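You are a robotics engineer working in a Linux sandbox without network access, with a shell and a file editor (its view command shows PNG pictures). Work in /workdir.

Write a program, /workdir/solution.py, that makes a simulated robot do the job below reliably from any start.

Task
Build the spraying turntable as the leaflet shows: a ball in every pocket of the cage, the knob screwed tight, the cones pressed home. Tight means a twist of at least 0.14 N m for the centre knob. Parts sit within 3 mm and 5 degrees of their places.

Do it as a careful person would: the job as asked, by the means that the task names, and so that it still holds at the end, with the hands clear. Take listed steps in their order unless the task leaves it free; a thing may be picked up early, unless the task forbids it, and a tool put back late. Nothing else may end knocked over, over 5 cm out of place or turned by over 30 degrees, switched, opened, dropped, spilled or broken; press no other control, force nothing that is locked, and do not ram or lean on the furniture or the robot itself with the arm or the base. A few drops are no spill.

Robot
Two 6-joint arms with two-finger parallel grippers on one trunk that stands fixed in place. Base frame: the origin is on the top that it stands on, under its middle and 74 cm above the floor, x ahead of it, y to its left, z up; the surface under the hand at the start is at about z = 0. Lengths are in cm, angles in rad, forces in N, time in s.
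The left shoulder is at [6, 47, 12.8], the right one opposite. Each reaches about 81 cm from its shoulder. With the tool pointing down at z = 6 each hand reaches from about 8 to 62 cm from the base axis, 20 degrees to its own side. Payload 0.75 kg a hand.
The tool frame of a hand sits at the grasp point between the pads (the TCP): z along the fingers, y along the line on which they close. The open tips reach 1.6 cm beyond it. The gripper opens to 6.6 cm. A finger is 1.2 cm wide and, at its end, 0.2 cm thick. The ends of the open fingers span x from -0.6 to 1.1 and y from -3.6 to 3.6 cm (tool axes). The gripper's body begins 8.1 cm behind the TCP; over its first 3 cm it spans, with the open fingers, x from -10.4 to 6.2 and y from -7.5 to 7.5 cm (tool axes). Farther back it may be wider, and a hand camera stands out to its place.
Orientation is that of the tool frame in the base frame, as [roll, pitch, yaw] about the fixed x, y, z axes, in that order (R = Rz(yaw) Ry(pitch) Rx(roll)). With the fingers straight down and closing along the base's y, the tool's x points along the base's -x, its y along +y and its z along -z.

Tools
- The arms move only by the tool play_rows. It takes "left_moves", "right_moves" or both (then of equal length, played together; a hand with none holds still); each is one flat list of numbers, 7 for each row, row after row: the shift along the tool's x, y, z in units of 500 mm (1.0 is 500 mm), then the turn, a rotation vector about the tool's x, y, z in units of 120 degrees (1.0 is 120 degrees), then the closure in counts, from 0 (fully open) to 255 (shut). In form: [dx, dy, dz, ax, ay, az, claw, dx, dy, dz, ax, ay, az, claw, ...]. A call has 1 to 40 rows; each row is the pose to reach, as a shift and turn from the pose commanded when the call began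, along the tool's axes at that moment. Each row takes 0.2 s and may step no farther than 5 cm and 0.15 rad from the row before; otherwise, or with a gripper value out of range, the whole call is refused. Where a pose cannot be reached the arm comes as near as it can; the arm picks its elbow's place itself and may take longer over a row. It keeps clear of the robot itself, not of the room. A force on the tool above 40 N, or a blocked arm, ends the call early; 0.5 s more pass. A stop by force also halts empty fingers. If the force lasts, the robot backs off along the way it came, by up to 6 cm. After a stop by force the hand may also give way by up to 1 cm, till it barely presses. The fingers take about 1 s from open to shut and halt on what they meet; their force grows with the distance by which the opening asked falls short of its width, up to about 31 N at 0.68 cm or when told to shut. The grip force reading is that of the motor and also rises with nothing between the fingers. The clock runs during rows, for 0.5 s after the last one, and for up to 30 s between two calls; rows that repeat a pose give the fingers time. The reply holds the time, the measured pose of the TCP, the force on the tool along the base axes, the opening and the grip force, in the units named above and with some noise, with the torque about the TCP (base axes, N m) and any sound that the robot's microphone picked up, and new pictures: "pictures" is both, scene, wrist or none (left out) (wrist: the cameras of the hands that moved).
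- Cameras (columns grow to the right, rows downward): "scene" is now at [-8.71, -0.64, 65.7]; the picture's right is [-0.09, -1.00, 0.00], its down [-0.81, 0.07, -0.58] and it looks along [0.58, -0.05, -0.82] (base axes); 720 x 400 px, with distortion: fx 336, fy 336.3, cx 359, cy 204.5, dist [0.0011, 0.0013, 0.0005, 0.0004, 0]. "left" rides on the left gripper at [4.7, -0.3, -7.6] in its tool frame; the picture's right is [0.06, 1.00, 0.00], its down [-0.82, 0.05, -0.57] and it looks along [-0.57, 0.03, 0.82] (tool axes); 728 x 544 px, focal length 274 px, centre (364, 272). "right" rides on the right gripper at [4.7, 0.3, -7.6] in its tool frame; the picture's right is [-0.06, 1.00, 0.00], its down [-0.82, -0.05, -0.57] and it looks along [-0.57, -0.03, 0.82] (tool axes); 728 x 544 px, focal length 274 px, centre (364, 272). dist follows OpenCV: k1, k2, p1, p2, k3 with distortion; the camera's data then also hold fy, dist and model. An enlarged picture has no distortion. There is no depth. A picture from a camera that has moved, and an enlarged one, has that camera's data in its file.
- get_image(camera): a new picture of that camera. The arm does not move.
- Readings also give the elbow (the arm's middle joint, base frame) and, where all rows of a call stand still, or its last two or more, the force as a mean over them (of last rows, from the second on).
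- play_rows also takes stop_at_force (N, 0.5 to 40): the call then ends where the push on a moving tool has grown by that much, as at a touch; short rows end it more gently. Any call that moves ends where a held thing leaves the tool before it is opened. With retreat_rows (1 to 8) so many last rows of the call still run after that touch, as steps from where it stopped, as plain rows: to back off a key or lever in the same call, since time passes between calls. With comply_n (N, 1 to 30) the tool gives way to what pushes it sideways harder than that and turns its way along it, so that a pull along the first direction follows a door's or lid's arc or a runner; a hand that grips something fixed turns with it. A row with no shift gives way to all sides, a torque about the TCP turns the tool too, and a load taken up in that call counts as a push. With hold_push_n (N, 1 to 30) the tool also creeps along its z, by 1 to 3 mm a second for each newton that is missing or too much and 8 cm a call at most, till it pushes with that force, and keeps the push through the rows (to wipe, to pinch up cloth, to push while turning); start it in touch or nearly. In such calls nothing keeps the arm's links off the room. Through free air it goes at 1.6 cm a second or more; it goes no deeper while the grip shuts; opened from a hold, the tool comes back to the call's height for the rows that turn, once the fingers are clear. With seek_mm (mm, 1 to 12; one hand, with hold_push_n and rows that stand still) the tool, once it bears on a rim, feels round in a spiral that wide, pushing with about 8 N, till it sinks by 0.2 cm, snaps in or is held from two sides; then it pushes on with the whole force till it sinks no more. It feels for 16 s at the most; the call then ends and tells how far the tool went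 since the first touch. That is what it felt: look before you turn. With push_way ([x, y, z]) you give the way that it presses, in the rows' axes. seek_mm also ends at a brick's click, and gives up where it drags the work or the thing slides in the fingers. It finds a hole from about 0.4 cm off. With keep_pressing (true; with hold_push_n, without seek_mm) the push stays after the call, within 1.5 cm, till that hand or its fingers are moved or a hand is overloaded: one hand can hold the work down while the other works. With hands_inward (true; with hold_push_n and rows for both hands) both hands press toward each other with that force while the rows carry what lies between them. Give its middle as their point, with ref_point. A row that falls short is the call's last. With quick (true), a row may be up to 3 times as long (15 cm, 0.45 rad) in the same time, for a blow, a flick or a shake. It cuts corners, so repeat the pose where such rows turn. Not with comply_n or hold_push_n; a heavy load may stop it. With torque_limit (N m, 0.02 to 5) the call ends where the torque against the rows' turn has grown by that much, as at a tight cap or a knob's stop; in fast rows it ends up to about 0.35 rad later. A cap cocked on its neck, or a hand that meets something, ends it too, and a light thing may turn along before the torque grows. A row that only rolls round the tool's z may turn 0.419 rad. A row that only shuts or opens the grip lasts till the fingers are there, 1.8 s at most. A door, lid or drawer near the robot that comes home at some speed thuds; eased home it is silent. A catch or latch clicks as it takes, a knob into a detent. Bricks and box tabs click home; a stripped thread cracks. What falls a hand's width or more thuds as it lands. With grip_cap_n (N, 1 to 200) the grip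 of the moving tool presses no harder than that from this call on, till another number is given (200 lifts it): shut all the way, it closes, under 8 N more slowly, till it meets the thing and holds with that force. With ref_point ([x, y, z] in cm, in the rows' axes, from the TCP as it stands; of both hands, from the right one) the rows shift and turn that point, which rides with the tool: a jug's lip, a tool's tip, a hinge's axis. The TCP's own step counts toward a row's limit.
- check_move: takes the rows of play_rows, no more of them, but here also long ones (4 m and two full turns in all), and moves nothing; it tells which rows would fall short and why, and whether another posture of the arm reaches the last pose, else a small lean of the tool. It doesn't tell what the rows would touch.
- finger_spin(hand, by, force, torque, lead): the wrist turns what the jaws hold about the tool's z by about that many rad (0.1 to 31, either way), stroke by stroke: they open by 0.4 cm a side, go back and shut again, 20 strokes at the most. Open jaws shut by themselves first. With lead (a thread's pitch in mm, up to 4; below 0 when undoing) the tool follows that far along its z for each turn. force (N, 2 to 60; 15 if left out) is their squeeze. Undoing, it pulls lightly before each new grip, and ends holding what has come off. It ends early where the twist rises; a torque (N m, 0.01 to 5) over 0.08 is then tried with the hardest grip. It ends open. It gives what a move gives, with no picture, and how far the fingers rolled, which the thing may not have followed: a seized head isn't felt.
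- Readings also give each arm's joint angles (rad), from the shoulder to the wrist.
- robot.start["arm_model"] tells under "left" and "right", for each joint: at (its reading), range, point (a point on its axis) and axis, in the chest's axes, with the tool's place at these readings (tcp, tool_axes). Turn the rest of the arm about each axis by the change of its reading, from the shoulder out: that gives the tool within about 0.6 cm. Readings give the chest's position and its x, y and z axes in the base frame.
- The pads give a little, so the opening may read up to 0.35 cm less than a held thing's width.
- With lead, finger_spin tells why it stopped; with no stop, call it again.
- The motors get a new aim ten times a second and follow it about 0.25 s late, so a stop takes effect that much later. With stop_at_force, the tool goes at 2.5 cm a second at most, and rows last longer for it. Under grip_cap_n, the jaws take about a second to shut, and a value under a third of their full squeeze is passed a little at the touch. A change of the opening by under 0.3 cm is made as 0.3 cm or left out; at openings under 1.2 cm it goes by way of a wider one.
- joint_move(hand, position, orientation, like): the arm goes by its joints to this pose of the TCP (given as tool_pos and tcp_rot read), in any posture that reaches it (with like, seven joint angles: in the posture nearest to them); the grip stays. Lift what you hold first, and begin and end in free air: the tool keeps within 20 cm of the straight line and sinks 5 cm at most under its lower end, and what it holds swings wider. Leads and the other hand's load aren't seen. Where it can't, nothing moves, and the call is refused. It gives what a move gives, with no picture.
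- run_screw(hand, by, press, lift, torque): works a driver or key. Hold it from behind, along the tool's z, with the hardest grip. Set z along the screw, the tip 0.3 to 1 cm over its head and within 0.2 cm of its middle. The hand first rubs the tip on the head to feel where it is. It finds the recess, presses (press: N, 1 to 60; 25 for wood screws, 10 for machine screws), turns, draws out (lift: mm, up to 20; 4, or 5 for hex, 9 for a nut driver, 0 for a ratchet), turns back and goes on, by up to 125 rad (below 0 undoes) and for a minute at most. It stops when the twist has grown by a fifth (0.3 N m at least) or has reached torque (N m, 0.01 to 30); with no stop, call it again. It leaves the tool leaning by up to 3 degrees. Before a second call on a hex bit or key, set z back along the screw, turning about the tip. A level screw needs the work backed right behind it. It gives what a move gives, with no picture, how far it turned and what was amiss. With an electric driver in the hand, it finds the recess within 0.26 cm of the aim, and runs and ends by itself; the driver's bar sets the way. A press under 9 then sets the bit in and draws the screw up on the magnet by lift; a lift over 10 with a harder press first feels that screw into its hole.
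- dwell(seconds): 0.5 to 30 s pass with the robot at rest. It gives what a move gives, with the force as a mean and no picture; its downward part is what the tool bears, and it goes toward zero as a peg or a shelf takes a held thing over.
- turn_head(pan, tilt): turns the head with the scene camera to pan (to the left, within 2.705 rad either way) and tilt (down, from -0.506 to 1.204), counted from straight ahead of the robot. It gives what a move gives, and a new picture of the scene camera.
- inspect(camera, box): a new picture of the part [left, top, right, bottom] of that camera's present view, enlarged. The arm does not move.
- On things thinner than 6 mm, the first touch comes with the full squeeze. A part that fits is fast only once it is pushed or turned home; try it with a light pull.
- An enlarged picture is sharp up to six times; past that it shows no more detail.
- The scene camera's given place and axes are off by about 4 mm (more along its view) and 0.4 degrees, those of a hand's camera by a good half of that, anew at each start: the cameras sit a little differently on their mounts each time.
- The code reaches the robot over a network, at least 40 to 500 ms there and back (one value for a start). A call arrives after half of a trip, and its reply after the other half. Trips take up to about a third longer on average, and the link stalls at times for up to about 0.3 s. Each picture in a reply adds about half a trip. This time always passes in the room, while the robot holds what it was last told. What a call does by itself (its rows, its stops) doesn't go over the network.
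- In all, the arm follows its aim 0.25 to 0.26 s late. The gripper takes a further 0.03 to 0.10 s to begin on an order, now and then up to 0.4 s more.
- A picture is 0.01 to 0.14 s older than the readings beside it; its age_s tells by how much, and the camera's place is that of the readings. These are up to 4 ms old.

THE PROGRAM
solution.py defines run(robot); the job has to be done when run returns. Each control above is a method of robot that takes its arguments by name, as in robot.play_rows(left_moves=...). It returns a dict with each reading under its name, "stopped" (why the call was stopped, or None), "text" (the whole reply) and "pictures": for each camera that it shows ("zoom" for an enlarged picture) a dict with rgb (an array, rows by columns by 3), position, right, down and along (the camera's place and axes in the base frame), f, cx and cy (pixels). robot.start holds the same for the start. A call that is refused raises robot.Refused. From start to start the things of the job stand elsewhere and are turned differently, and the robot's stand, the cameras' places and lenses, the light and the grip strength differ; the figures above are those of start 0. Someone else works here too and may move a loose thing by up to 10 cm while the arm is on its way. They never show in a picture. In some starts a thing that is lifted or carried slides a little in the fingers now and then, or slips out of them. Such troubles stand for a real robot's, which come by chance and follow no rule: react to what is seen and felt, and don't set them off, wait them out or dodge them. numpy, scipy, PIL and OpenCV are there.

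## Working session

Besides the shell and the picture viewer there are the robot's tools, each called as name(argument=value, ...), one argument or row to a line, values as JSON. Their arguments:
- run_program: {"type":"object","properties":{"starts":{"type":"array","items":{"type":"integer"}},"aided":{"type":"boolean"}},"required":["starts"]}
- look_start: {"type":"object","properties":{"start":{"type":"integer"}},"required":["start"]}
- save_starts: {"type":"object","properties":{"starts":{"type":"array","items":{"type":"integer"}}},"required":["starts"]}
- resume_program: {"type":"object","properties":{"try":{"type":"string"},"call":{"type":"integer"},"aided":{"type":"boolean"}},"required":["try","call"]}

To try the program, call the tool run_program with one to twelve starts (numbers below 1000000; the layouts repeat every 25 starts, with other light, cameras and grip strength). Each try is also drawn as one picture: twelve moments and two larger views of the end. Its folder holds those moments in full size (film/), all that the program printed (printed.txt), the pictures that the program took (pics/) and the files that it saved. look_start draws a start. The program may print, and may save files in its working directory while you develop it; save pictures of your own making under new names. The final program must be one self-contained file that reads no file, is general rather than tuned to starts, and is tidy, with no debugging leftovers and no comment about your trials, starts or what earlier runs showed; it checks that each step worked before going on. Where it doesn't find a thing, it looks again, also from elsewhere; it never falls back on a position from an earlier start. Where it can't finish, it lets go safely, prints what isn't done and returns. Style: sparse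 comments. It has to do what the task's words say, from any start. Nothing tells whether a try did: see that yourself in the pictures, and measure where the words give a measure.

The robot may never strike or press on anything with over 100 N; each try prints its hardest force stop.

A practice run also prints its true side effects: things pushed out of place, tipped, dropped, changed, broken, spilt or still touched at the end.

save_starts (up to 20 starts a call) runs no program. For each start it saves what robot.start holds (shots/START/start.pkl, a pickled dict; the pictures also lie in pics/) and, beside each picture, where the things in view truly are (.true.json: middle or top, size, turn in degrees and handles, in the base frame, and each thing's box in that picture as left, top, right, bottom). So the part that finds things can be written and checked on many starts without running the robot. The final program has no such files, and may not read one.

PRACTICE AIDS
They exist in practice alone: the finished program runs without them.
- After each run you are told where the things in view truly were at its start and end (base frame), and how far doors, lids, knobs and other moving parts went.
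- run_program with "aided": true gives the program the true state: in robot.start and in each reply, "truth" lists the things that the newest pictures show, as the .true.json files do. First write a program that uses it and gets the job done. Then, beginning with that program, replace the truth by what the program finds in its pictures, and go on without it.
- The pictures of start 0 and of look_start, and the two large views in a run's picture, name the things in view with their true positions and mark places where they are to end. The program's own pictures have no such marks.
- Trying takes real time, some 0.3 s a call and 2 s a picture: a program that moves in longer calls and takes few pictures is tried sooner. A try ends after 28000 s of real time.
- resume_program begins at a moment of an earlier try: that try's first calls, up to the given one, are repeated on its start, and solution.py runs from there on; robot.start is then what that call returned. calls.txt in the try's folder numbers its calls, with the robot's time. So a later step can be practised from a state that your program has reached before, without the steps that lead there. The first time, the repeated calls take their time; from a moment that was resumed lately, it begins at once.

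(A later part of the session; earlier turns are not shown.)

```bash
cd /workdir && cat src/a_geometry.py src/b_vision.py
```

```text
"""Builds the spraying turntable: cage, balls, platter, knob, cones. Lengths are in cm."""
import cv2
import numpy as np
from scipy import ndimage
from scipy.spatial.transform import Rotation

X, Y, Z = np.eye(3)
DOWN = np.diag([-1.0, 1.0, -1.0])


class Setback(Exception):
    """A step did not work out and may be tried again."""


# ---------------------------------------------------------------- geometry

def turn(v):
    v = np.asarray(v, float)
    return Rotation.from_rotvec(v.reshape(-1, 3)).as_matrix().reshape(v.shape + (3,))


def about(axis, angle):
    return turn(np.multiply.outer(angle, axis))


def frame(p=(0, 0, 0), R=np.eye(3)):
    p = np.asarray(p, float)
    T = np.zeros(np.broadcast_shapes(p.shape[:-1], R.shape[:-2]) + (4, 4))
    T[..., :3, :3], T[..., :3, 3], T[..., 3, 3] = R[..., :3, :3], p, 1
    return T


def inv(T):
    return np.linalg.inv(T)


def apply(T, points):
    return np.asarray(points, float) @ T[:3, :3].T + T[:3, 3]


def shifted(T, by):
    return frame(T[..., :3, 3] + by, T)


def norm(v):
    return np.linalg.norm(v, axis=-1)


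def unit(v):
    return v / (norm(v)[..., None] + 1e-12)


def twist(T):
    return np.concatenate([T[..., :3, 3], Rotation.from_matrix(T[..., :3, :3]).as_rotvec()], -1)


def untwist(t):
    return frame(t[..., :3], turn(t[..., 3:]))


def swing(a, b):
    """The least turn that takes direction a to direction b."""
    axis = np.cross(a, b)
    return turn(unit(axis) * np.arctan2(norm(axis), a @ b))


def around(n):
    return np.arange(n) * 2 * np.pi / n


def ring(n, r, z=0.0):
    return np.c_[r * np.cos(around(n)), r * np.sin(around(n)), np.full(n, z)]
def say(*a): pass  #dev
def show(*a): pass  #dev
def mark(*a): pass  #dev
from a_geometry import *  #dev


# ---------------------------------------------------------------- fitting shapes to pictures

class Body:
    """A pose to be estimated, with a prior spread (cm, rad) along its own axes."""

    def __init__(self, T, spread=(0,) * 6, parent=None):
        self.T, self.prior, self.parent = T.copy(), T.copy(), parent
        self.spread, self.cov = np.array(spread, float), None

    def world(self):
        return self.T if self.parent is None else self.parent.world() @ self.T

    def chain(self):
        return [self] + (self.parent.chain() if self.parent else [])


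def camera_pose(picture):
    axes = np.array([picture[k] for k in ('right', 'down', 'along')]).T
    return frame(picture['position'], Rotation.from_matrix(axes).as_matrix())


class View:
    """A picture, and its camera as a body that rides on a carrier."""

    def __init__(self, picture, carrier=None, carrier_read=np.eye(4), gains=1.0):
        rgb = np.ascontiguousarray(picture['rgb'])
        self.f, self.c = picture['f'], np.array([picture['cx'], picture['cy']], float)
        if 'dist' in picture:
            K = np.array([[self.f, 0, self.c[0]], [0, picture.get('fy', self.f), self.c[1]], [0, 0, 1]])
            square = K.copy()
            square[1, 1] = self.f
            rgb = cv2.undistort(rgb, K, np.array(picture['dist'], float), None, square)
        self.c -= 0.5
        self.rgb = cv2.GaussianBlur((rgb * gains).astype(np.float32), (0, 0), 0.7)
        self.body = Body(inv(carrier_read) @ camera_pose(picture), parent=carrier)

    def project(self, points):
        q = apply(inv(self.body.world()), points)
        return q[..., :2] / np.maximum(q[..., 2:], 1e-3) * self.f + self.c

    def eye(self):
        return self.body.world()[:3, 3]

    def at_height(self, point, z):
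        """The point at height z on the same line of sight."""
        eye = self.eye()
        return eye + (point - eye) * (z - eye[2]) / (point[..., 2:] - eye[2])

    def inside(self, uv, margin=0):
        return ((uv >= margin) & (uv <= np.array(self.rgb.shape[1::-1]) - 1 - margin)).all(-1)

    def sample(self, uv):
        flat = uv.reshape(-1, uv.shape[-2], 2).astype(np.float32)
        out = cv2.remap(self.rgb, flat, None, cv2.INTER_LINEAR, borderMode=cv2.BORDER_REPLICATE)
        return out.reshape(uv.shape[:-1] + (3,))

    def paste(self, tiles, corner, size, f):
        """Become a sharper picture, pieced together from enlargements."""
        def warp(view, image):
            k = f / view.f
            return cv2.warpAffine(image, np.c_[k * np.eye(2), -corner * f - k * view.c], tuple((size * f).astype(int)))

        coarse = warp(self, self.rgb)
        total, weight = coarse * 1e-3, 1e-3
        for tile in tiles:
            inner = np.pad(np.ones(tile.rgb.shape[:2], np.uint8), 1)
            image, w = warp(tile, tile.rgb), warp(tile, cv2.distanceTransform(inner, cv2.DIST_L1, 3)[1:-1, 1:-1]) ** 2
            shared = w[::8, ::8] > 4
            gain = np.median(coarse[::8, ::8][shared] / (image[::8, ::8][shared] + 1), 0)
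            total, weight = total + image * gain * w[..., None], weight + w[..., None]
        self.rgb, self.f, self.c = total / weight, f, -corner * f


class Shape:
    """A part as upright cone frustums (x, y, z0, r0, z1, r1) and the edges that show on it.

    rims are circles (x, y, z, r, cue); outline is the cue of the first `outlined` solids' silhouette.
    A cue weighs r, g and b so that their sum falls across the edge, going outward; ANY takes every edge.
    """

    def __init__(self, solids, rims=(), outline=None, outlined=None):
        self.solids, self.rims, self.outline = np.array(solids, float), rims, outline
        self.outlined = self.solids[:outlined]

    def hides(self, eye, points, start=0.0):
        x, y, z0, r0, z1, r1 = self.solids.T[:, :, None]
        d = eye - points
        dz = np.where(abs(d[:, 2]) < 1e-9, 1e-9, d[:, 2])
        a, b = (z0 - points[:, 2]) / dz, (z1 - points[:, 2]) / dz
        lo, hi = np.maximum(np.minimum(a, b), start), np.minimum(np.maximum(a, b), 1)
        slope = (r1 - r0) / (z1 - z0)
        px, py, r, dr = points[:, 0] - x, points[:, 1] - y, r0 + slope * (points[:, 2] - z0), slope * dz
        qa, qb = d[:, 0] ** 2 + d[:, 1] ** 2 - dr ** 2, px * d[:, 0] + py * d[:, 1] - r * dr
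        mid = np.clip(-qb / np.where(abs(qa) < 1e-9, 1e-9, qa), lo, np.maximum(lo, hi))
        least = np.min([(qa * t + 2 * qb) * t for t in (lo, mid, hi)], 0) + px ** 2 + py ** 2 - r ** 2
        return ((hi > lo) & (least < 0)).any(0)

    def edges(self, eye, spacing):
        """Visible edge points, their tangents, outward directions and cues."""
        def circle(x, y, z, r):
            out = ring(int(np.clip(2 * np.pi * r / spacing, 12, 160)), 1)
            return [x, y, z] + r * out, np.cross(Z, out), out

        found = []
        for x, y, z, r, cue in self.rims:
            P, T, N = circle(x, y, z, r)
            keep = ~self.hides(eye, P + 0.02 * Z)
            found.append((P[keep], T[keep], N[keep], np.tile(cue, (keep.sum(), 1))))
        if self.outline is not None:
            parts = [circle(*c) for c in {(s[0], s[1], *s[k:k + 2]) for s in self.outlined for k in (2, 4)}]
            for x, y, z0, r0, z1, r1 in self.outlined:
                e = eye - [x, y, z0]
                cos = (r0 + (r1 - r0) / (z1 - z0) * e[2]) / (np.hypot(*e[:2]) + 1e-9)
                for side in (-1, 1) if abs(cos) < 1 else ():
                    out = about(Z, np.arctan2(e[1], e[0]) + side * np.arccos(cos))[0:3, 0]
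                    A, B = [x, y, z0] + r0 * out, [x, y, z1] + r1 * out
                    n = max(1, int(norm(B - A) / spacing))
                    t = (np.arange(n)[:, None] + 0.5) / n
                    parts.append((A + t * (B - A), np.tile(unit(B - A), (n, 1)), np.tile(out, (n, 1))))
            P, T, N = (np.concatenate(a) for a in zip(*parts))
            across = unit(np.cross(T, eye - P))
            across *= np.sign((across * N).sum(1))[:, None]
            keep = ~self.hides(eye, P + 0.01 * across, -9.0)
            found.append((P[keep], T[keep], across[keep], np.tile(self.outline, (keep.sum(), 1))))
        return [np.concatenate(a) for a in zip(*found)]


class Sphere:
    def __init__(self, radius):
        self.radius = radius

    def hides(self, eye, points):
        return norm(np.cross(points, unit(eye - points))) < self.radius

    def edges(self, eye, spacing):
        sight, sin = unit(eye), min(self.radius / norm(eye), 0.99)
        out = ring(int(np.clip(2 * np.pi * self.radius / spacing, 32, 160)), 1) @ swing(Z, sight).T
        points = self.radius * (sin * sight + np.sqrt(1 - sin ** 2) * out)
        return points, np.cross(sight, out), out, np.tile(ANY, (len(out), 1))


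def outline(view, shape, body, blockers=()):
    """The shape's visible edge points, with their pixels, tangents, normals and cues."""
    W, eye = body.world(), view.eye()
    P, T, N, cue = shape.edges(apply(inv(W), eye), 4 * norm(eye - W[:3, 3]) / view.f)
    world = apply(W, P)
    uv = view.project(world)
    tangent = unit(view.project(apply(W, P + 0.01 * T)) - uv)
    normal = tangent[:, ::-1] * [1, -1]
    normal *= np.sign(((view.project(apply(W, P + 0.01 * N)) - uv) * normal).sum(1))[:, None]
    keep = view.inside(uv, 4)
    for other, at in blockers:
        back = inv(at.world())
        keep &= ~other.hides(apply(back, eye), apply(back, world))
    return [a[keep] for a in (P, uv, tangent, normal, cue)]


def slide(view, shape, T, span):
    """Try the outline at every place within span across the line of sight; gives the best score and pose."""
    _, uv, tangent, normal, cue = (a[::1 + len(a) // 90] for a in outline(view, shape, Body(T)))
    if len(uv) < 12:
        return 0.0, T
    C = view.body.world()
    scale = view.f / apply(inv(C), T[:3, 3])[2]
    steps = np.linspace(-span, span, 2 * min(int(span * scale), 24) + 1) * scale
    shifts = np.stack(np.meshgrid(steps, steps), -1).reshape(-1, 2)
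    at, gap = uv + shifts[:, None], max(1.2, steps[1] - steps[0])
    across, along = (view.sample(at - gap * d) - view.sample(at + gap * d) for d in (normal, tangent))
    fall = np.maximum((across * cue).sum(2), 0) if cue.any() else norm(across) / 2
    score = (fall / (fall + norm(along) + 4)).mean(1)
    return score.max(), shifted(T, C[:3, :2] @ shifts[score.argmax()] / scale)


def trace(view, shape, body, reach, blockers=()):
    """The picture's edges near the shape's: model points, their pixels and normals, and how many were sought."""
    P, uv, tangent, normal, cue = outline(view, shape, body, blockers)
    if not len(P):
        return P, uv, normal, 0
    s = np.arange(-reach - 1.5, reach + 1.6, 0.5)
    line = uv[:, None] + s[:, None] * normal[:, None]
    colour = sum(view.sample(line + k * tangent[:, None]) for k in (-1.2, 0, 1.2)) / 3
    change = colour[:, :-4] - colour[:, 4:]
    fall = (change * cue[:, None]).sum(2) if cue.any() else norm(change) / 2
    a, b, c, s = fall[:, :-2], fall[:, 1:-1], fall[:, 2:], s[3:-3]
    score = np.where((b >= a) & (b > c) & (b > 4), np.sqrt(abs(b)), 0) * np.exp(-0.5 * (s / reach) ** 2)
    rows, best = np.arange(len(P)), score.argmax(1)
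    a, b, c = a[rows, best], b[rows, best], c[rows, best]
    offset = s[best] + 0.25 * (a - c) / np.minimum(a - 2 * b + c, -1e-6)
    ok = score[rows, best] > 0
    return P[ok], (uv + offset[:, None] * normal)[ok], normal[ok], len(P)


def fit(sights, reaches=(10, 6, 3, 2, 2)):
    """Move all free bodies till the shapes lie on the edges in the pictures.

    A sight is (view, shape, body[, blockers]). Gives, for each, the share of its edge points that agree.
    """
    bodies = []
    for view, _, body, *_ in sights:
        bodies += [b for b in dict.fromkeys(body.chain() + view.body.chain()) if b.spread.any() and b not in bodies]
    spread = np.concatenate([b.spread for b in bodies])
    for reach in reaches:
        traces = [trace(view, shape, body, reach, *rest) for view, shape, body, *rest in sights]
        for scale in (reach / 2, reach / 3, reach / 4):
            away = np.concatenate([twist(inv(b.prior) @ b.T) for b in bodies]) / np.maximum(spread, 1e-9)
            H, g, shares = np.eye(len(spread)), -away * (spread > 0), []
            for (view, _, body, *_), (P, uv, normal, sought) in zip(sights, traces):
                world, C = apply(body.world(), P), view.body.world()
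                q = apply(inv(C), world)
                error = ((uv - view.project(world)) * normal).sum(1)
                grad = np.c_[normal, -(normal * q[:, :2]).sum(1) / q[:, 2]] * view.f / q[:, 2:] @ C[:3, :3].T
                J = np.zeros((len(P), len(bodies), 6))
                for k, b in enumerate(bodies):
                    B, sign = b.world(), (b in body.chain()) - (b in view.body.chain())
                    if sign:
                        J[:, k] = sign * np.c_[grad @ B[:3, :3], np.cross(world - B[:3, 3], grad) @ B[:3, :3]]
                J = J.reshape(len(P), len(spread)) * spread
                w = 1 / (1 + (error / scale) ** 2) ** 2 / (2 * scale) ** 2
                H += J.T @ (J * w[:, None])
                g += J.T @ (w * error)
                shares.append((abs(error) < 1).sum() / max(sought, 20))
            for b, step in zip(bodies, (np.linalg.solve(H, g) * spread).reshape(-1, 6)):
                b.T = b.T @ untwist(step)
    cov = inv(H) * np.outer(spread, spread)
    for k, b in enumerate(bodies):
        b.cov = cov[6 * k:6 * k + 6, 6 * k:6 * k + 6]
    return shares


def best_fit(views, shape, guesses, spread, reaches, parent=None):
    """Fit the shape from each guess; gives the best share of agreeing edges and its pose."""
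    bodies = [Body(T, spread, parent) for T in guesses]
    shares = [np.mean(fit([(view, shape, body) for view in views], reaches)) for body in bodies]
    return max(shares), bodies[np.argmax(shares)].T


# ---------------------------------------------------------------- the parts

ANY, LIGHT = np.zeros(3), np.ones(3) / 3
BLUE, YELLOW, GREEN = np.array([-0.7, 0, 0.7]), np.array([0.4, 0.3, -0.7]), np.array([-1.2, 2.4, -1.2])
POCKETS, SOCKETS = ring(8, 6.4, 1.25), ring(4, 6.8, 2.0)
PEG = 0.95
BASE = Shape([(0, 0, 0, 9.5, 1.4, 9.5), (0, 0, 1.4, 0.75, 6.7, 0.75), (0, 0, 6.7, 0.4, 7.6, 0.4)],
             [(0, 0, 1.4, 5.49, -LIGHT), (0, 0, 1.4, 7.31, LIGHT)], -GREEN, 1)
CAGE = Shape([(0, 0, 0, 8.3, 0.9, 8.3), (0, 0, 0.9, 1.9, 2.4, 1.9)],
             [(x, y, 0.9, 1.27, -BLUE) for x, y, _ in POCKETS] + [(0, 0, 2.4, 0.82, -LIGHT)], BLUE, 1)
PLATTER = Shape([(0, 0, 0, 9.8, 0.9, 9.8), (0, 0, 0.9, 1.9, 2.7, 1.9)]
                + [(x, y, 0.9, 1.2, z, 1.2) for x, y, z in SOCKETS],
                [(*socket, r, cue) for socket in SOCKETS for r, cue in ((0.535, -LIGHT), (1.19, LIGHT))]
                + [(0, 0, 2.7, 0.8, -LIGHT), (0, 0, 2.7, 1.91, LIGHT), (0, 0, 0.9, 9.8, LIGHT)])
BALL = Sphere(1.25)
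KNOB = Shape([(0, 0, 0, 1.55, 1.55, 1.55), (0, 0, 1.55, 1.55, 1.8, 1.35)], outline=-LIGHT)
CONE = Shape([(0, 0, 0, 0.41, 0.28, 0.5), (0, 0, 0.28, 0.5, PEG, 0.5), (0, 0, PEG, 1.3, 2.5, 1.3),
              (0, 0, 2.5, 1.3, 5.18, 0.19), (0, 0, 5.18, 0.19, 5.3, 0.1)], outline=YELLOW)
```

```bash
cd /workdir && cat src/c_finding.py src/e_bench.py
```

```text
from b_vision import *  #dev


# ---------------------------------------------------------------- finding things

TABLE_COLOUR = np.array([110.0, 130.0, 112.0])
FLAT, UPRIGHT = (2, 2, 0, 0, 0, 0.5), (2, 2, 0, 0, 0, 0)
BLOCK_TOP, BOARD_TOP, LEAFLET_WIDTH, LEAFLET_LEAN = 1.6, 1.2, 42.0, 0.36


class Block:
    """An obstacle: an upright box with rounded corners, whose front may lean back."""

    def __init__(self, centre, half, radius, top, yaw=0.0, lean=0.0):
        self.back = inv(frame([*centre[:2], 0], about(Z, yaw)))
        self.half, self.radius, self.top, self.lean = np.array(half, float), radius, top, lean

    def distance(self, points):
        p = apply(self.back, points)
        dx = np.maximum(p[..., 0], self.lean * p[..., 2] - p[..., 0]) - self.half[0]
        dy, dz = abs(p[..., 1]) - self.half[1], p[..., 2] - self.top
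        side = np.hypot(np.maximum(dx, 0), np.maximum(dy, 0)) + np.minimum(np.maximum(dx, dy), 0) - self.radius
        return np.hypot(np.maximum(side, 0), np.maximum(dz, 0)) + np.minimum(np.maximum(side, dz), 0)


class TopView:
    """A picture laid onto the table, with the table's colour as its reference."""
    step, height = 0.125, 1.2

    def __init__(self, view):
        self.view = view
        self.x, self.y = np.arange(2, 80, self.step), np.arange(-86, 76, self.step)
        self.points = np.stack(np.meshgrid(self.x, self.y, self.height, indexing='ij'), -1)[:, :, 0]
        uv = view.project(self.points)
        rgb, self.free = view.sample(uv), view.inside(uv, 2)
        middle = self.free & (abs(self.points[..., :2] - [38, -5]) < [28, 48]).all(-1)
        lit = rgb[middle if middle.any() else self.free][::7]
        lit = lit[lit[:, 1] > 0.45 * np.percentile(lit[:, 1], 75)]
        self.gains = TABLE_COLOUR / np.median(lit, 0)
        self.r, self.g, self.b = np.moveaxis(rgb * self.gains, -1, 0).astype(np.float32) + 1
        self.yellow = (self.b < 0.38 * self.r) & (self.g > 0.66 * self.r) & (self.r > 60)
        self.dark = self.blur((self.g < 70) & (self.g < 1.1 * self.r + 2), 0.3) > 0.5

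    def blur(self, image, size):
        return cv2.GaussianBlur(image.astype(np.float32), (0, 0), size / self.step)

    def disc(self, radius):
        n = 2 * int(radius / self.step) + 1
        return cv2.getStructuringElement(cv2.MORPH_ELLIPSE, (n, n))

    def morph(self, mask, kind, radius):
        return cv2.morphologyEx(mask.astype(np.uint8), kind, self.disc(radius)) > 0

    def blobs(self, mask, least, most):
        _, labels, stats, _ = cv2.connectedComponentsWithStats(mask.astype(np.uint8))
        areas = stats[:, cv2.CC_STAT_AREA] * self.step ** 2
        return [self.points[labels == k] for k in range(1, len(areas)) if least < areas[k] < most]

    def peaks(self, score, least, apart, most):
        score, found = np.where(self.free, score, -np.inf), []
        for _ in range(most):
            i, j = np.unravel_index(score.argmax(), score.shape)
            if score[i, j] < least:
                break
            found.append(self.points[i, j])
            score[np.ix_(abs(self.x - self.x[i]) < apart, abs(self.y - self.y[j]) < apart)] = -np.inf
        return found

    def rule_out(self, blocks):
        """Leave out what lies in or behind these obstacles."""
        coarse = self.points[::4, ::4]
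        for z in np.r_[0:14:1.2, 15:27:3]:
            for block in blocks:
                if z <= block.top:
                    hit = block.distance(self.view.at_height(coarse, z)) < 0
                    self.free &= ~hit.repeat(4, 0).repeat(4, 1)[:len(self.x), :len(self.y)]

    def walls(self):
        green = (self.g - self.r) / self.g
        across = np.percentile(green[(self.x > 20) & (self.x < 65)], 70, 0) > 0.07
        along = np.percentile(green[:, (self.y > -55) & (self.y < 45)], 75, 1) > 0.07
        right, back = self.y[across.argmax()], self.x[::-1][along[::-1].argmax()]
        return [Block((40, right - 50), (99, 49), 0, 99), Block((back + 51, 0), (50, 199), 0, 99)]

    def leaflets(self):
        """Standing sheets, by the long, straight, white edge at their foot."""
        n, slopes, found = int(LEAFLET_WIDTH / self.step), np.arange(-0.2, 0.2, 0.008), []
        white = (self.b[6:] > 150) & (self.b[6:] > 0.85 * self.r[6:]) & (abs(self.x[6:, None] - 54) < 14)
        rise = (np.clip(self.b[6:] - self.b[:-6] - 20, 0, 60) * white - 20) * self.view.inside(self.view.project(self.points[6:]))
        rise, ys = np.pad(rise.astype(np.float32), ((0, 0), (0, n // 2))), self.y[0] + self.step * np.arange(0, len(self.y) + n // 2, 2)
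        lines = (cv2.warpAffine(rise, np.array([[1, 0, 0], [k, 1, k * self.y[0] / self.step]]), rise.shape[::-1]) for k in slopes)
        score = np.array([cv2.blur(line, (n, 3), borderType=cv2.BORDER_CONSTANT)[::2, ::2] for line in lines])
        for _ in range(2):
            k, i, j = np.unravel_index(score.argmax(), score.shape)
            if score[k, i, j] > 5:
                foot = self.view.at_height(np.array([self.x[2 * i + 3] - slopes[k] * ys[j], ys[j], self.height]), 0)
                found.append(Block(foot + about(Z, slopes[k]) @ [9.2, 0, 0], (9.7, LEAFLET_WIDTH / 2), 0.3, 26.5, slopes[k], LEAFLET_LEAN))
            score[:, :, abs(ys - ys[j]) < LEAFLET_WIDTH + 2] = 0
        return found

    def clutter(self):
        """Wooden boards and dark boxes."""
        wood = (self.r > 1.03 * self.g) & (self.b < 0.75 * self.r) & ~self.morph(self.yellow, cv2.MORPH_DILATE, 0.4)
        wood = self.morph(self.morph(wood & self.free, cv2.MORPH_OPEN, 0.3), cv2.MORPH_CLOSE, 1)
        dark, found = self.morph(self.dark & self.free, cv2.MORPH_OPEN, 2.2), []
        for mask, top in ((wood, BLOCK_TOP), (dark, 7)):
            for blob in self.blobs(mask, 18, 400):
                centre, size, angle = cv2.minAreaRect(blob[:, :2].astype(np.float32))
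                height = BOARD_TOP if mask is wood and min(size) > 8 else top
                found.append(Block(centre, np.array(size) / 2, 0, height, np.radians(angle)))
        return found

    def discs(self, shape):
        """Likely middles of the base, the cage or the platter."""
        grey = (self.r + self.g + self.b) / 3
        look = {BASE: (self.g < 1.09 * self.r) & (self.b > 0.9 * self.r) & (grey > 50) & (grey < 150),
                CAGE: self.b > 1.35 * self.r, PLATTER: self.b > 160}[shape].astype(np.float32)
        inner, outer = self.disc(shape.solids[0, 3] - 0.3), self.disc(shape.solids[0, 3] + 2.5)
        within, near = (cv2.filter2D(look, -1, k.astype(np.float32)) for k in (inner, outer))
        return self.peaks(within / inner.sum() - (near - within) / (outer.sum() - inner.sum()), 0.2, 6, 3)

    def spots(self, image, size):
        """How much each place looks like a round, bright spot."""
        (xx, xy), (_, yy) = (np.gradient(d, self.step) for d in np.gradient(self.blur(image, size), self.step))
        return -(xx + yy) / 2 - np.hypot((xx - yy) / 2, xy)

    def colours(self, point, *radii):
        """r, g and b on circles about a point, as the camera sees it."""
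        circles = np.concatenate([ring(24, r) for r in radii]) @ swing(Z, unit(self.view.eye() - point)).T
        return (self.view.sample(self.view.project(point + circles)) * self.gains).T

    def balls(self):
        """Highlights with a round, grey body about them, on the table or on wood."""
        found = []
        for point in self.peaks(self.spots(self.b, 0.55), 15, 1.5, 40):
            score, T = slide(self.view, BALL, frame(point), 1.0)
            point = self.view.at_height(T[:3, 3], BALL.radius)
            r, g, b = self.colours(point, 0.35, 0.7)
            steel = abs((r - b).mean()) < 0.22 * g.mean() and g.mean() > 100 and np.ptp(g) > 0.35 * g.mean()
            r, g, b = self.colours(point, 1.7, 2.1)
            ground = ((g > 1.07 * np.maximum(r, b)) | (b < 0.8 * r)).mean()
            if score > 0.38 and steel and score + 0.3 * ground > 0.58:
                found.append((score + 0.3 * ground, frame(point)))
        return distinct(found, 1.8)

    def knobs(self):
        found = []
        for point in self.peaks(self.spots(-np.log(self.g), 1.1), 0.04, 3, 16):
            _, T = slide(self.view, KNOB, frame(self.view.at_height(point, 0.9) - 0.9 * Z), 1.0)
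            share, T = best_fit([self.view], KNOB, [frame(self.view.at_height(T[:3, 3], 0))], UPRIGHT, (3, 2, 2))
            r, g, b = self.colours(T[:3, 3] + 0.9 * Z, 0.5, 1.0)
            if share > 0.6 and np.median(g) < 85 and np.median(g / r) < 1.12:
                found.append((share, T))
        return distinct(found, 2)

    def cones(self, boards):
        mask, found = self.morph(self.yellow & self.free, cv2.MORPH_OPEN, 0.2), []
        for blob in self.blobs(mask, 3, 70):
            for _ in range(4):
                if len(blob) * self.step ** 2 < 3:
                    break
                share, T = self.cone_at(blob, boards)
                if share < 0.4:
                    break
                found.append((share, T))
                back = inv(T)
                blob = blob[~CONE.hides(apply(back, self.view.eye()), apply(back, blob) * 0.85 + 0.35 * Z, -9.0)]
        return distinct(found, 2)

    def cone_at(self, blob, boards):
        """The resting pose whose outline covers most of the blob, fitted to the edges."""
        blob, eye = blob[::4], self.view.eye()
        seeds = [blob.mean(0)] + (list(blob[::len(blob) // 6]) if len(blob) * 4 * self.step ** 2 > 16 else [])
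        ranked = []
        for seed in seeds:
            on_wood = any(b.distance(self.view.at_height(seed, 3.2) * [1, 1, 0]) < 0 for b in boards)
            for rest in cone_rests(on_wood):
                middle = apply(rest, [0, 0, 2.45])
                T = shifted(rest, self.view.at_height(seed, middle[2]) - middle)
                back = inv(T)
                ranked.append((CONE.hides(apply(back, eye), apply(back, blob), -9.0).sum(), T))
        ranked.sort(key=lambda r: -r[0])
        fits = []
        for _, T in ranked[:10] + [r for r in ranked if r[1][2, 2] > 0.9][:1]:
            carrier = Body(frame(T[:3, 3]), FLAT)
            body = Body(frame(R=T), parent=carrier)
            share, T = fit([(self.view, CONE, body)], self.reaches(T[:3, 3]))[0], body.world()
            middle = apply(T, [0, 0, 1.75])
            on_wood = any(b.distance(middle * [1, 1, 0]) < 0 for b in boards)
            fits.append((share + 0.06 * (T[2, 2] > 0.9) - 0.2 * (on_wood != (middle[2] > 2)), T))
        return max(fits, key=lambda f: f[0])

    def reaches(self, point):
        reach = max(0.6 * self.view.f / norm(point - self.view.eye()), 4)
        return reach, 0.6 * reach, 2.5, 2


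def cone_rests(on_wood):
    """How a cone can rest: on its side, on its flank, and in or on a board."""
    lying = [frame([0, 0, 1.3], about(Y, np.pi / 2)), frame([0, 0, 2.155], about(Y, 1.9635))]
    if on_wood:
        lying.append(shifted(lying[0], BOARD_TOP * Z))
    rests = [frame(R=about(Z, yaw)) @ T for T in lying for yaw in around(16)]
    return rests + [frame([0, 0, BLOCK_TOP - PEG])] * on_wood


def distinct(found, apart):
    """The poses, best first, without those that repeat a better one."""
    kept = []
    for share, T in sorted(found, key=lambda f: -f[0]):
        if all(norm(T[:3, 3] - other[:3, 3]) > apart for other in kept):
            kept.append(T)
            SHARES.append((share, T))  #dev
    return kept
SHARES = []  #dev
from d_arm import *  #dev


# ---------------------------------------------------------------- the bench: what lies where

SPINS = frame(R=about(Z, around(24)))


class Kind:
    """A kind of part: its shape, its width in the grip, and the leans of the hand that can take it."""

    def __init__(self, name, shape, width, middle, depth, leans):
        self.name, self.shape, self.width, self.middle = name, shape, width, middle * Z
        self.opening, self.leans = width + 1.8, np.array(sorted({s * a for a in leans for s in (-1, 1)}))
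        self.awkward = np.array([leans[abs(a)] for a in self.leans], float)
        inset = np.outer(0.25 * abs(np.sin(self.leans)) * (shape is CONE) - depth, Z)
        self.grips = frame(self.middle, about(Y, self.leans) @ DOWN) @ frame(inset)
        if shape is BALL:
            self.bulk = np.array([[0, 0, 0, BALL.radius]])
        elif shape.solids[0, 3] > 5:
            plate = np.concatenate([ring(int(3 * r) + 1, r, 0.5) for r in np.linspace(0, shape.solids[0, 3] - 0.5, 5)])
            self.bulk = np.c_[plate, np.full(len(plate), 0.5)]
        else:
            self.bulk = np.array([[0, 0, z, r] for z, r in ((0.5, 0.5), (1.75, 1.3), (3.2, 1), (4.6, 0.5))]
                                 if shape is CONE else [[0, 0, 1.5, 1.6]])

    def blocks(self, T):
        if self.shape is BALL or T[2, 2] < 0.7:
            return [Block(p, (0, 0), r, p[2] + r) for p, r in zip(apply(T, self.bulk[:, :3]), self.bulk[:, 3])]
        return [Block(apply(T, [x, y, z]), (0, 0), (r0 + r1) / 2, apply(T, [x, y, z])[2])
                for x, y, _, r0, z, r1 in self.shape.solids]


BASES = Kind('base', BASE, 1.5, 0, 0, {0: 0})
CAGES = Kind('cage', CAGE, 3.8, 1.7, 1.1, {0: 0, 0.25: 2, 0.5: 5})
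PLATTERS = Kind('platter', PLATTER, 3.8, 1.8, 1.0, {0: 0, 0.25: 2, 0.5: 5})
BALLS = Kind('ball', BALL, 2.5, 0, 1.05, {0: 0, 0.25: 0.4, 0.5: 1.2, 0.75: 3})
KNOBS = Kind('knob', KNOB, 3.15, 1.0, 1.0, {0: 0, 0.3: 50, 0.55: 52})
CONES = Kind('cone', CONE, 2.6, 1.75, 1.15, {0: 0, 0.35: 0.3, 0.7: 0.5, 0.9: 0.7, 1.1: 1.5, 1.27: 3, 1.57: 50, 1.9: 50})
SEAT = {BASES: 0.0, CAGES: 1.4, PLATTERS: 3.9}
SYMMETRY = {BASES: 1, CAGES: 8, PLATTERS: 4}


def levelled(T, z):
    return frame([*T[:2, 3], z], swing(T[:3, 2], Z) @ T[:3, :3])


class Bench:
    """What the head's camera tells of the room, the loose parts and the turntable as far as it is built."""

    def __init__(self, robot):
        self.robot, self.gains, self.camera = robot, 1.0, None
        self.room, self.clutter, self.loose = [], [], {}
        self.top, self.stack, self.fitted = BASES, None, []
        self.own = [Block((0, 0), (0, 0), 6, 70)]
        for name in ('left', 'right'):
            shoulder = Chain(robot.start, name).shoulder
            self.own += [Block(shoulder, (0, 0), 12.5, 2.5), Block(shoulder, (0, 0), 8.5, 14)]

    def view(self, picture):
        return View(picture, self.camera, self.camera.prior, self.gains)

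    def enlarge(self, low, high):
        """An enlargement between two corners, given as directions from the head's camera."""
        wide, size = self.wide, np.array(self.wide['rgb'].shape[1::-1])
        half = size * np.clip(max((high - low) * wide['f'] / size), 1 / 6, 1) / 2
        middle = np.clip((low + high) / 2 * wide['f'] + [wide['cx'], wide['cy']], half, size - half)
        box = np.r_[middle - half, middle + half].round().astype(int).tolist()
        return self.view(self.robot.inspect(camera='scene', box=box)['pictures']['zoom'])

    def close_up(self, points):
        q = apply(inv(camera_pose(self.wide)), points)
        return self.enlarge((q[:, :2] / q[:, 2:]).min(0), (q[:, :2] / q[:, 2:]).max(0))

    def stack_view(self):
        return self.close_up(self.stack[:3, 3] + np.r_[ring(12, 10.5, -1), ring(12, 8.5, 6)])

    def panorama(self):
        self.wide = self.robot.turn_head(pan=0.0, tilt=0.95)['pictures']['scene']
        if self.camera is None:
            self.camera = Body(frame(self.wide['position']))
            gains = TopView(self.view(self.wide)).gains
            self.gains = gains / gains.mean()
        view, corner, tile = self.view(self.wide), np.array([-0.98, -0.31]), np.array([0.72, 0.4])
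        corners = [corner + [0.66 * i, 0.37 * j] for i in range(3) for j in range(2)]
        view.paste([self.enlarge(c, c + tile) for c in corners], corner, np.array([2.04, 0.77]), 1000)
        return view

    def find_disc(self, top, kind, z, blockers=()):
        angles = np.arange(0, 2 * np.pi / SYMMETRY[kind] - 0.01, 0.26) if kind is not BASES else [0]
        guesses = [frame(top.view.at_height(p, z + 1) - Z, about(Z, a)) for p in top.discs(kind.shape) for a in angles]
        share, T = best_fit([top.view], kind.shape, guesses, (2, 2, 1, 0.02, 0.02, 0.5), (12, 8, 5, 3)) if guesses else (0, None)
        say('disc', kind.name, share, T[:3, 3] if share else None)  #dev
        return T if share > 0.35 else None

    def survey(self):
        """Find everything anew. The arms have to be out of the way."""
        view = self.panorama()
        top = TopView(view)
        self.room = top.walls()
        top.rule_out(self.room)
        self.room += top.leaflets()
        top.rule_out(self.room[2:])
        waiting = [k for k in (CAGES, PLATTERS) if SEAT[k] > SEAT[self.top]]
        discs = {k: self.find_disc(top, k, SEAT[k] * (k is self.top)) for k in [self.top] + waiting}
        if self.stack is None and all(T is not None for T in discs.values()):
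            bodies = {k: Body(levelled(T, 0), FLAT) for k, T in discs.items()}
            self.camera.spread[:] = np.repeat([0.4, 0.007], 3)
            fit([(view, k.shape, b) for k, b in bodies.items()], (10, 6, 3, 2, 2))
            self.camera.spread[:] = 0
            discs, top = {k: b.T for k, b in bodies.items()}, TopView(view)
            top.rule_out(self.room)
        elif self.stack is None or discs[self.top] is None:
            raise Setback('the ' + ' and the '.join(k.name for k, T in discs.items() if T is None) + ' cannot be seen')
        self.restack(discs[self.top])
        self.loose = {k: [discs[k]] * (discs[k] is not None) for k in waiting}
        top.rule_out(self.own + self.stack_blocks() + self.loose_blocks())
        self.clutter = top.clutter()
        self.loose.update({kind: self.find_small(top, kind) for kind in (BALLS, KNOBS, CONES)})
        say('survey', self.stack[:3, 3], {k.name: np.array([T[:3, 3] for T in v]) for k, v in self.loose.items()})  #dev
        show('survey', view, [(k.shape, Body(T)) for k, v in self.loose.items() for T in v] + [(self.top.shape, Body(self.stack))])  #dev

    def find_small(self, top, kind):
        if kind is CONES:
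            return top.cones([b for b in self.clutter if b.top <= BLOCK_TOP])
        return [self.resting(top.view, kind, T) for T in (top.balls() if kind is BALLS else top.knobs())]

    def resting(self, view, kind, T):
        """A ball's or the knob's pose along the line of sight, on the table or on a board."""
        low = BALL.radius * (kind is BALLS)
        for board in self.clutter:
            point = view.at_height(T[:3, 3], board.top + 0.92 * low)
            if board.top <= BLOCK_TOP and board.distance(point * [1, 1, 0]) < 0:
                return frame(point)
        return frame(view.at_height(T[:3, 3], low))

    def restack(self, T):
        """Take the top disc's new pose, in the turn nearest to the one it had."""
        options = levelled(T, SEAT[self.top]) @ frame(R=about(Z, around(SYMMETRY[self.top])))
        self.stack = options[0 if self.stack is None else (options[:, :3, 0] @ self.stack[:3, 0]).argmax()]

    def stack_sight(self, view, body, *blockers):
        return view, self.top.shape, body, [(k.shape, Body(T, parent=body)) for k, T in self.fitted] + list(blockers)

    def stack_blocks(self):
        blocks = BASES.blocks(frame(self.stack[:3, 3] * [1, 1, 0])) + self.top.blocks(self.stack)
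        return blocks + [b for kind, T in self.fitted for b in kind.blocks(self.stack @ T)]

    def loose_blocks(self, but=None):
        return [b for kind, poses in self.loose.items() for T in poses if T is not but for b in kind.blocks(T)]

    def blocks(self, but=None):
        return self.room + self.own + self.clutter + self.stack_blocks() + self.loose_blocks(but)

    def remove(self, kind, part):
        self.loose[kind] = [T for T in self.loose[kind] if T is not part]

    def recognise(self, view, kind, part):
        """The part's pose in a close picture, or None where it is no longer there."""
        if kind is BALLS:
            score, T = slide(view, BALL, part, 1.5)
            share, T = best_fit([view], BALL, [self.resting(view, kind, T)], UPRIGHT, (2.5, 2))
            say('ball seen', score, share, T[:3, 3] - part[:3, 3])  #dev
            return T if score > 0.36 else None
        guesses = [part]
        if kind is CONES:
            middle = apply(part, [0, 0, 2.45])
            rests = [T for T in cone_rests(middle[2] > 2) if T[:3, 2] @ part[:3, 2] > 0.75 or T[2, 2] > 0.9]
            guesses += [shifted(T, (middle - apply(T, [0, 0, 2.45])) * [1, 1, 0]) for T in rests]
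        fits = []
        for guess in guesses:
            T = slide(view, kind.shape, guess, 1.5)[1]
            foot = view.at_height(apply(T, kind.middle), apply(guess, kind.middle)[2])
            carrier = Body(frame(foot), (1, 1, 0.12, 0, 0, 0.3) if kind not in SEAT else (1, 1, 0.3, 0.02, 0.02, 0.3))
            body = Body(frame(-guess[:3, :3] @ kind.middle, guess), parent=carrier)
            fits.append((fit([(view, kind.shape, body)], (14, 8, 5, 3, 2, 2))[0], body.world()))
        share, T = max(fits, key=lambda f: f[0])
        say(kind.name, 'seen', share, T[:3, 3] - part[:3, 3], T[:3, 2], part[:3, 2])  #dev
        return T if share > 0.42 else None
```

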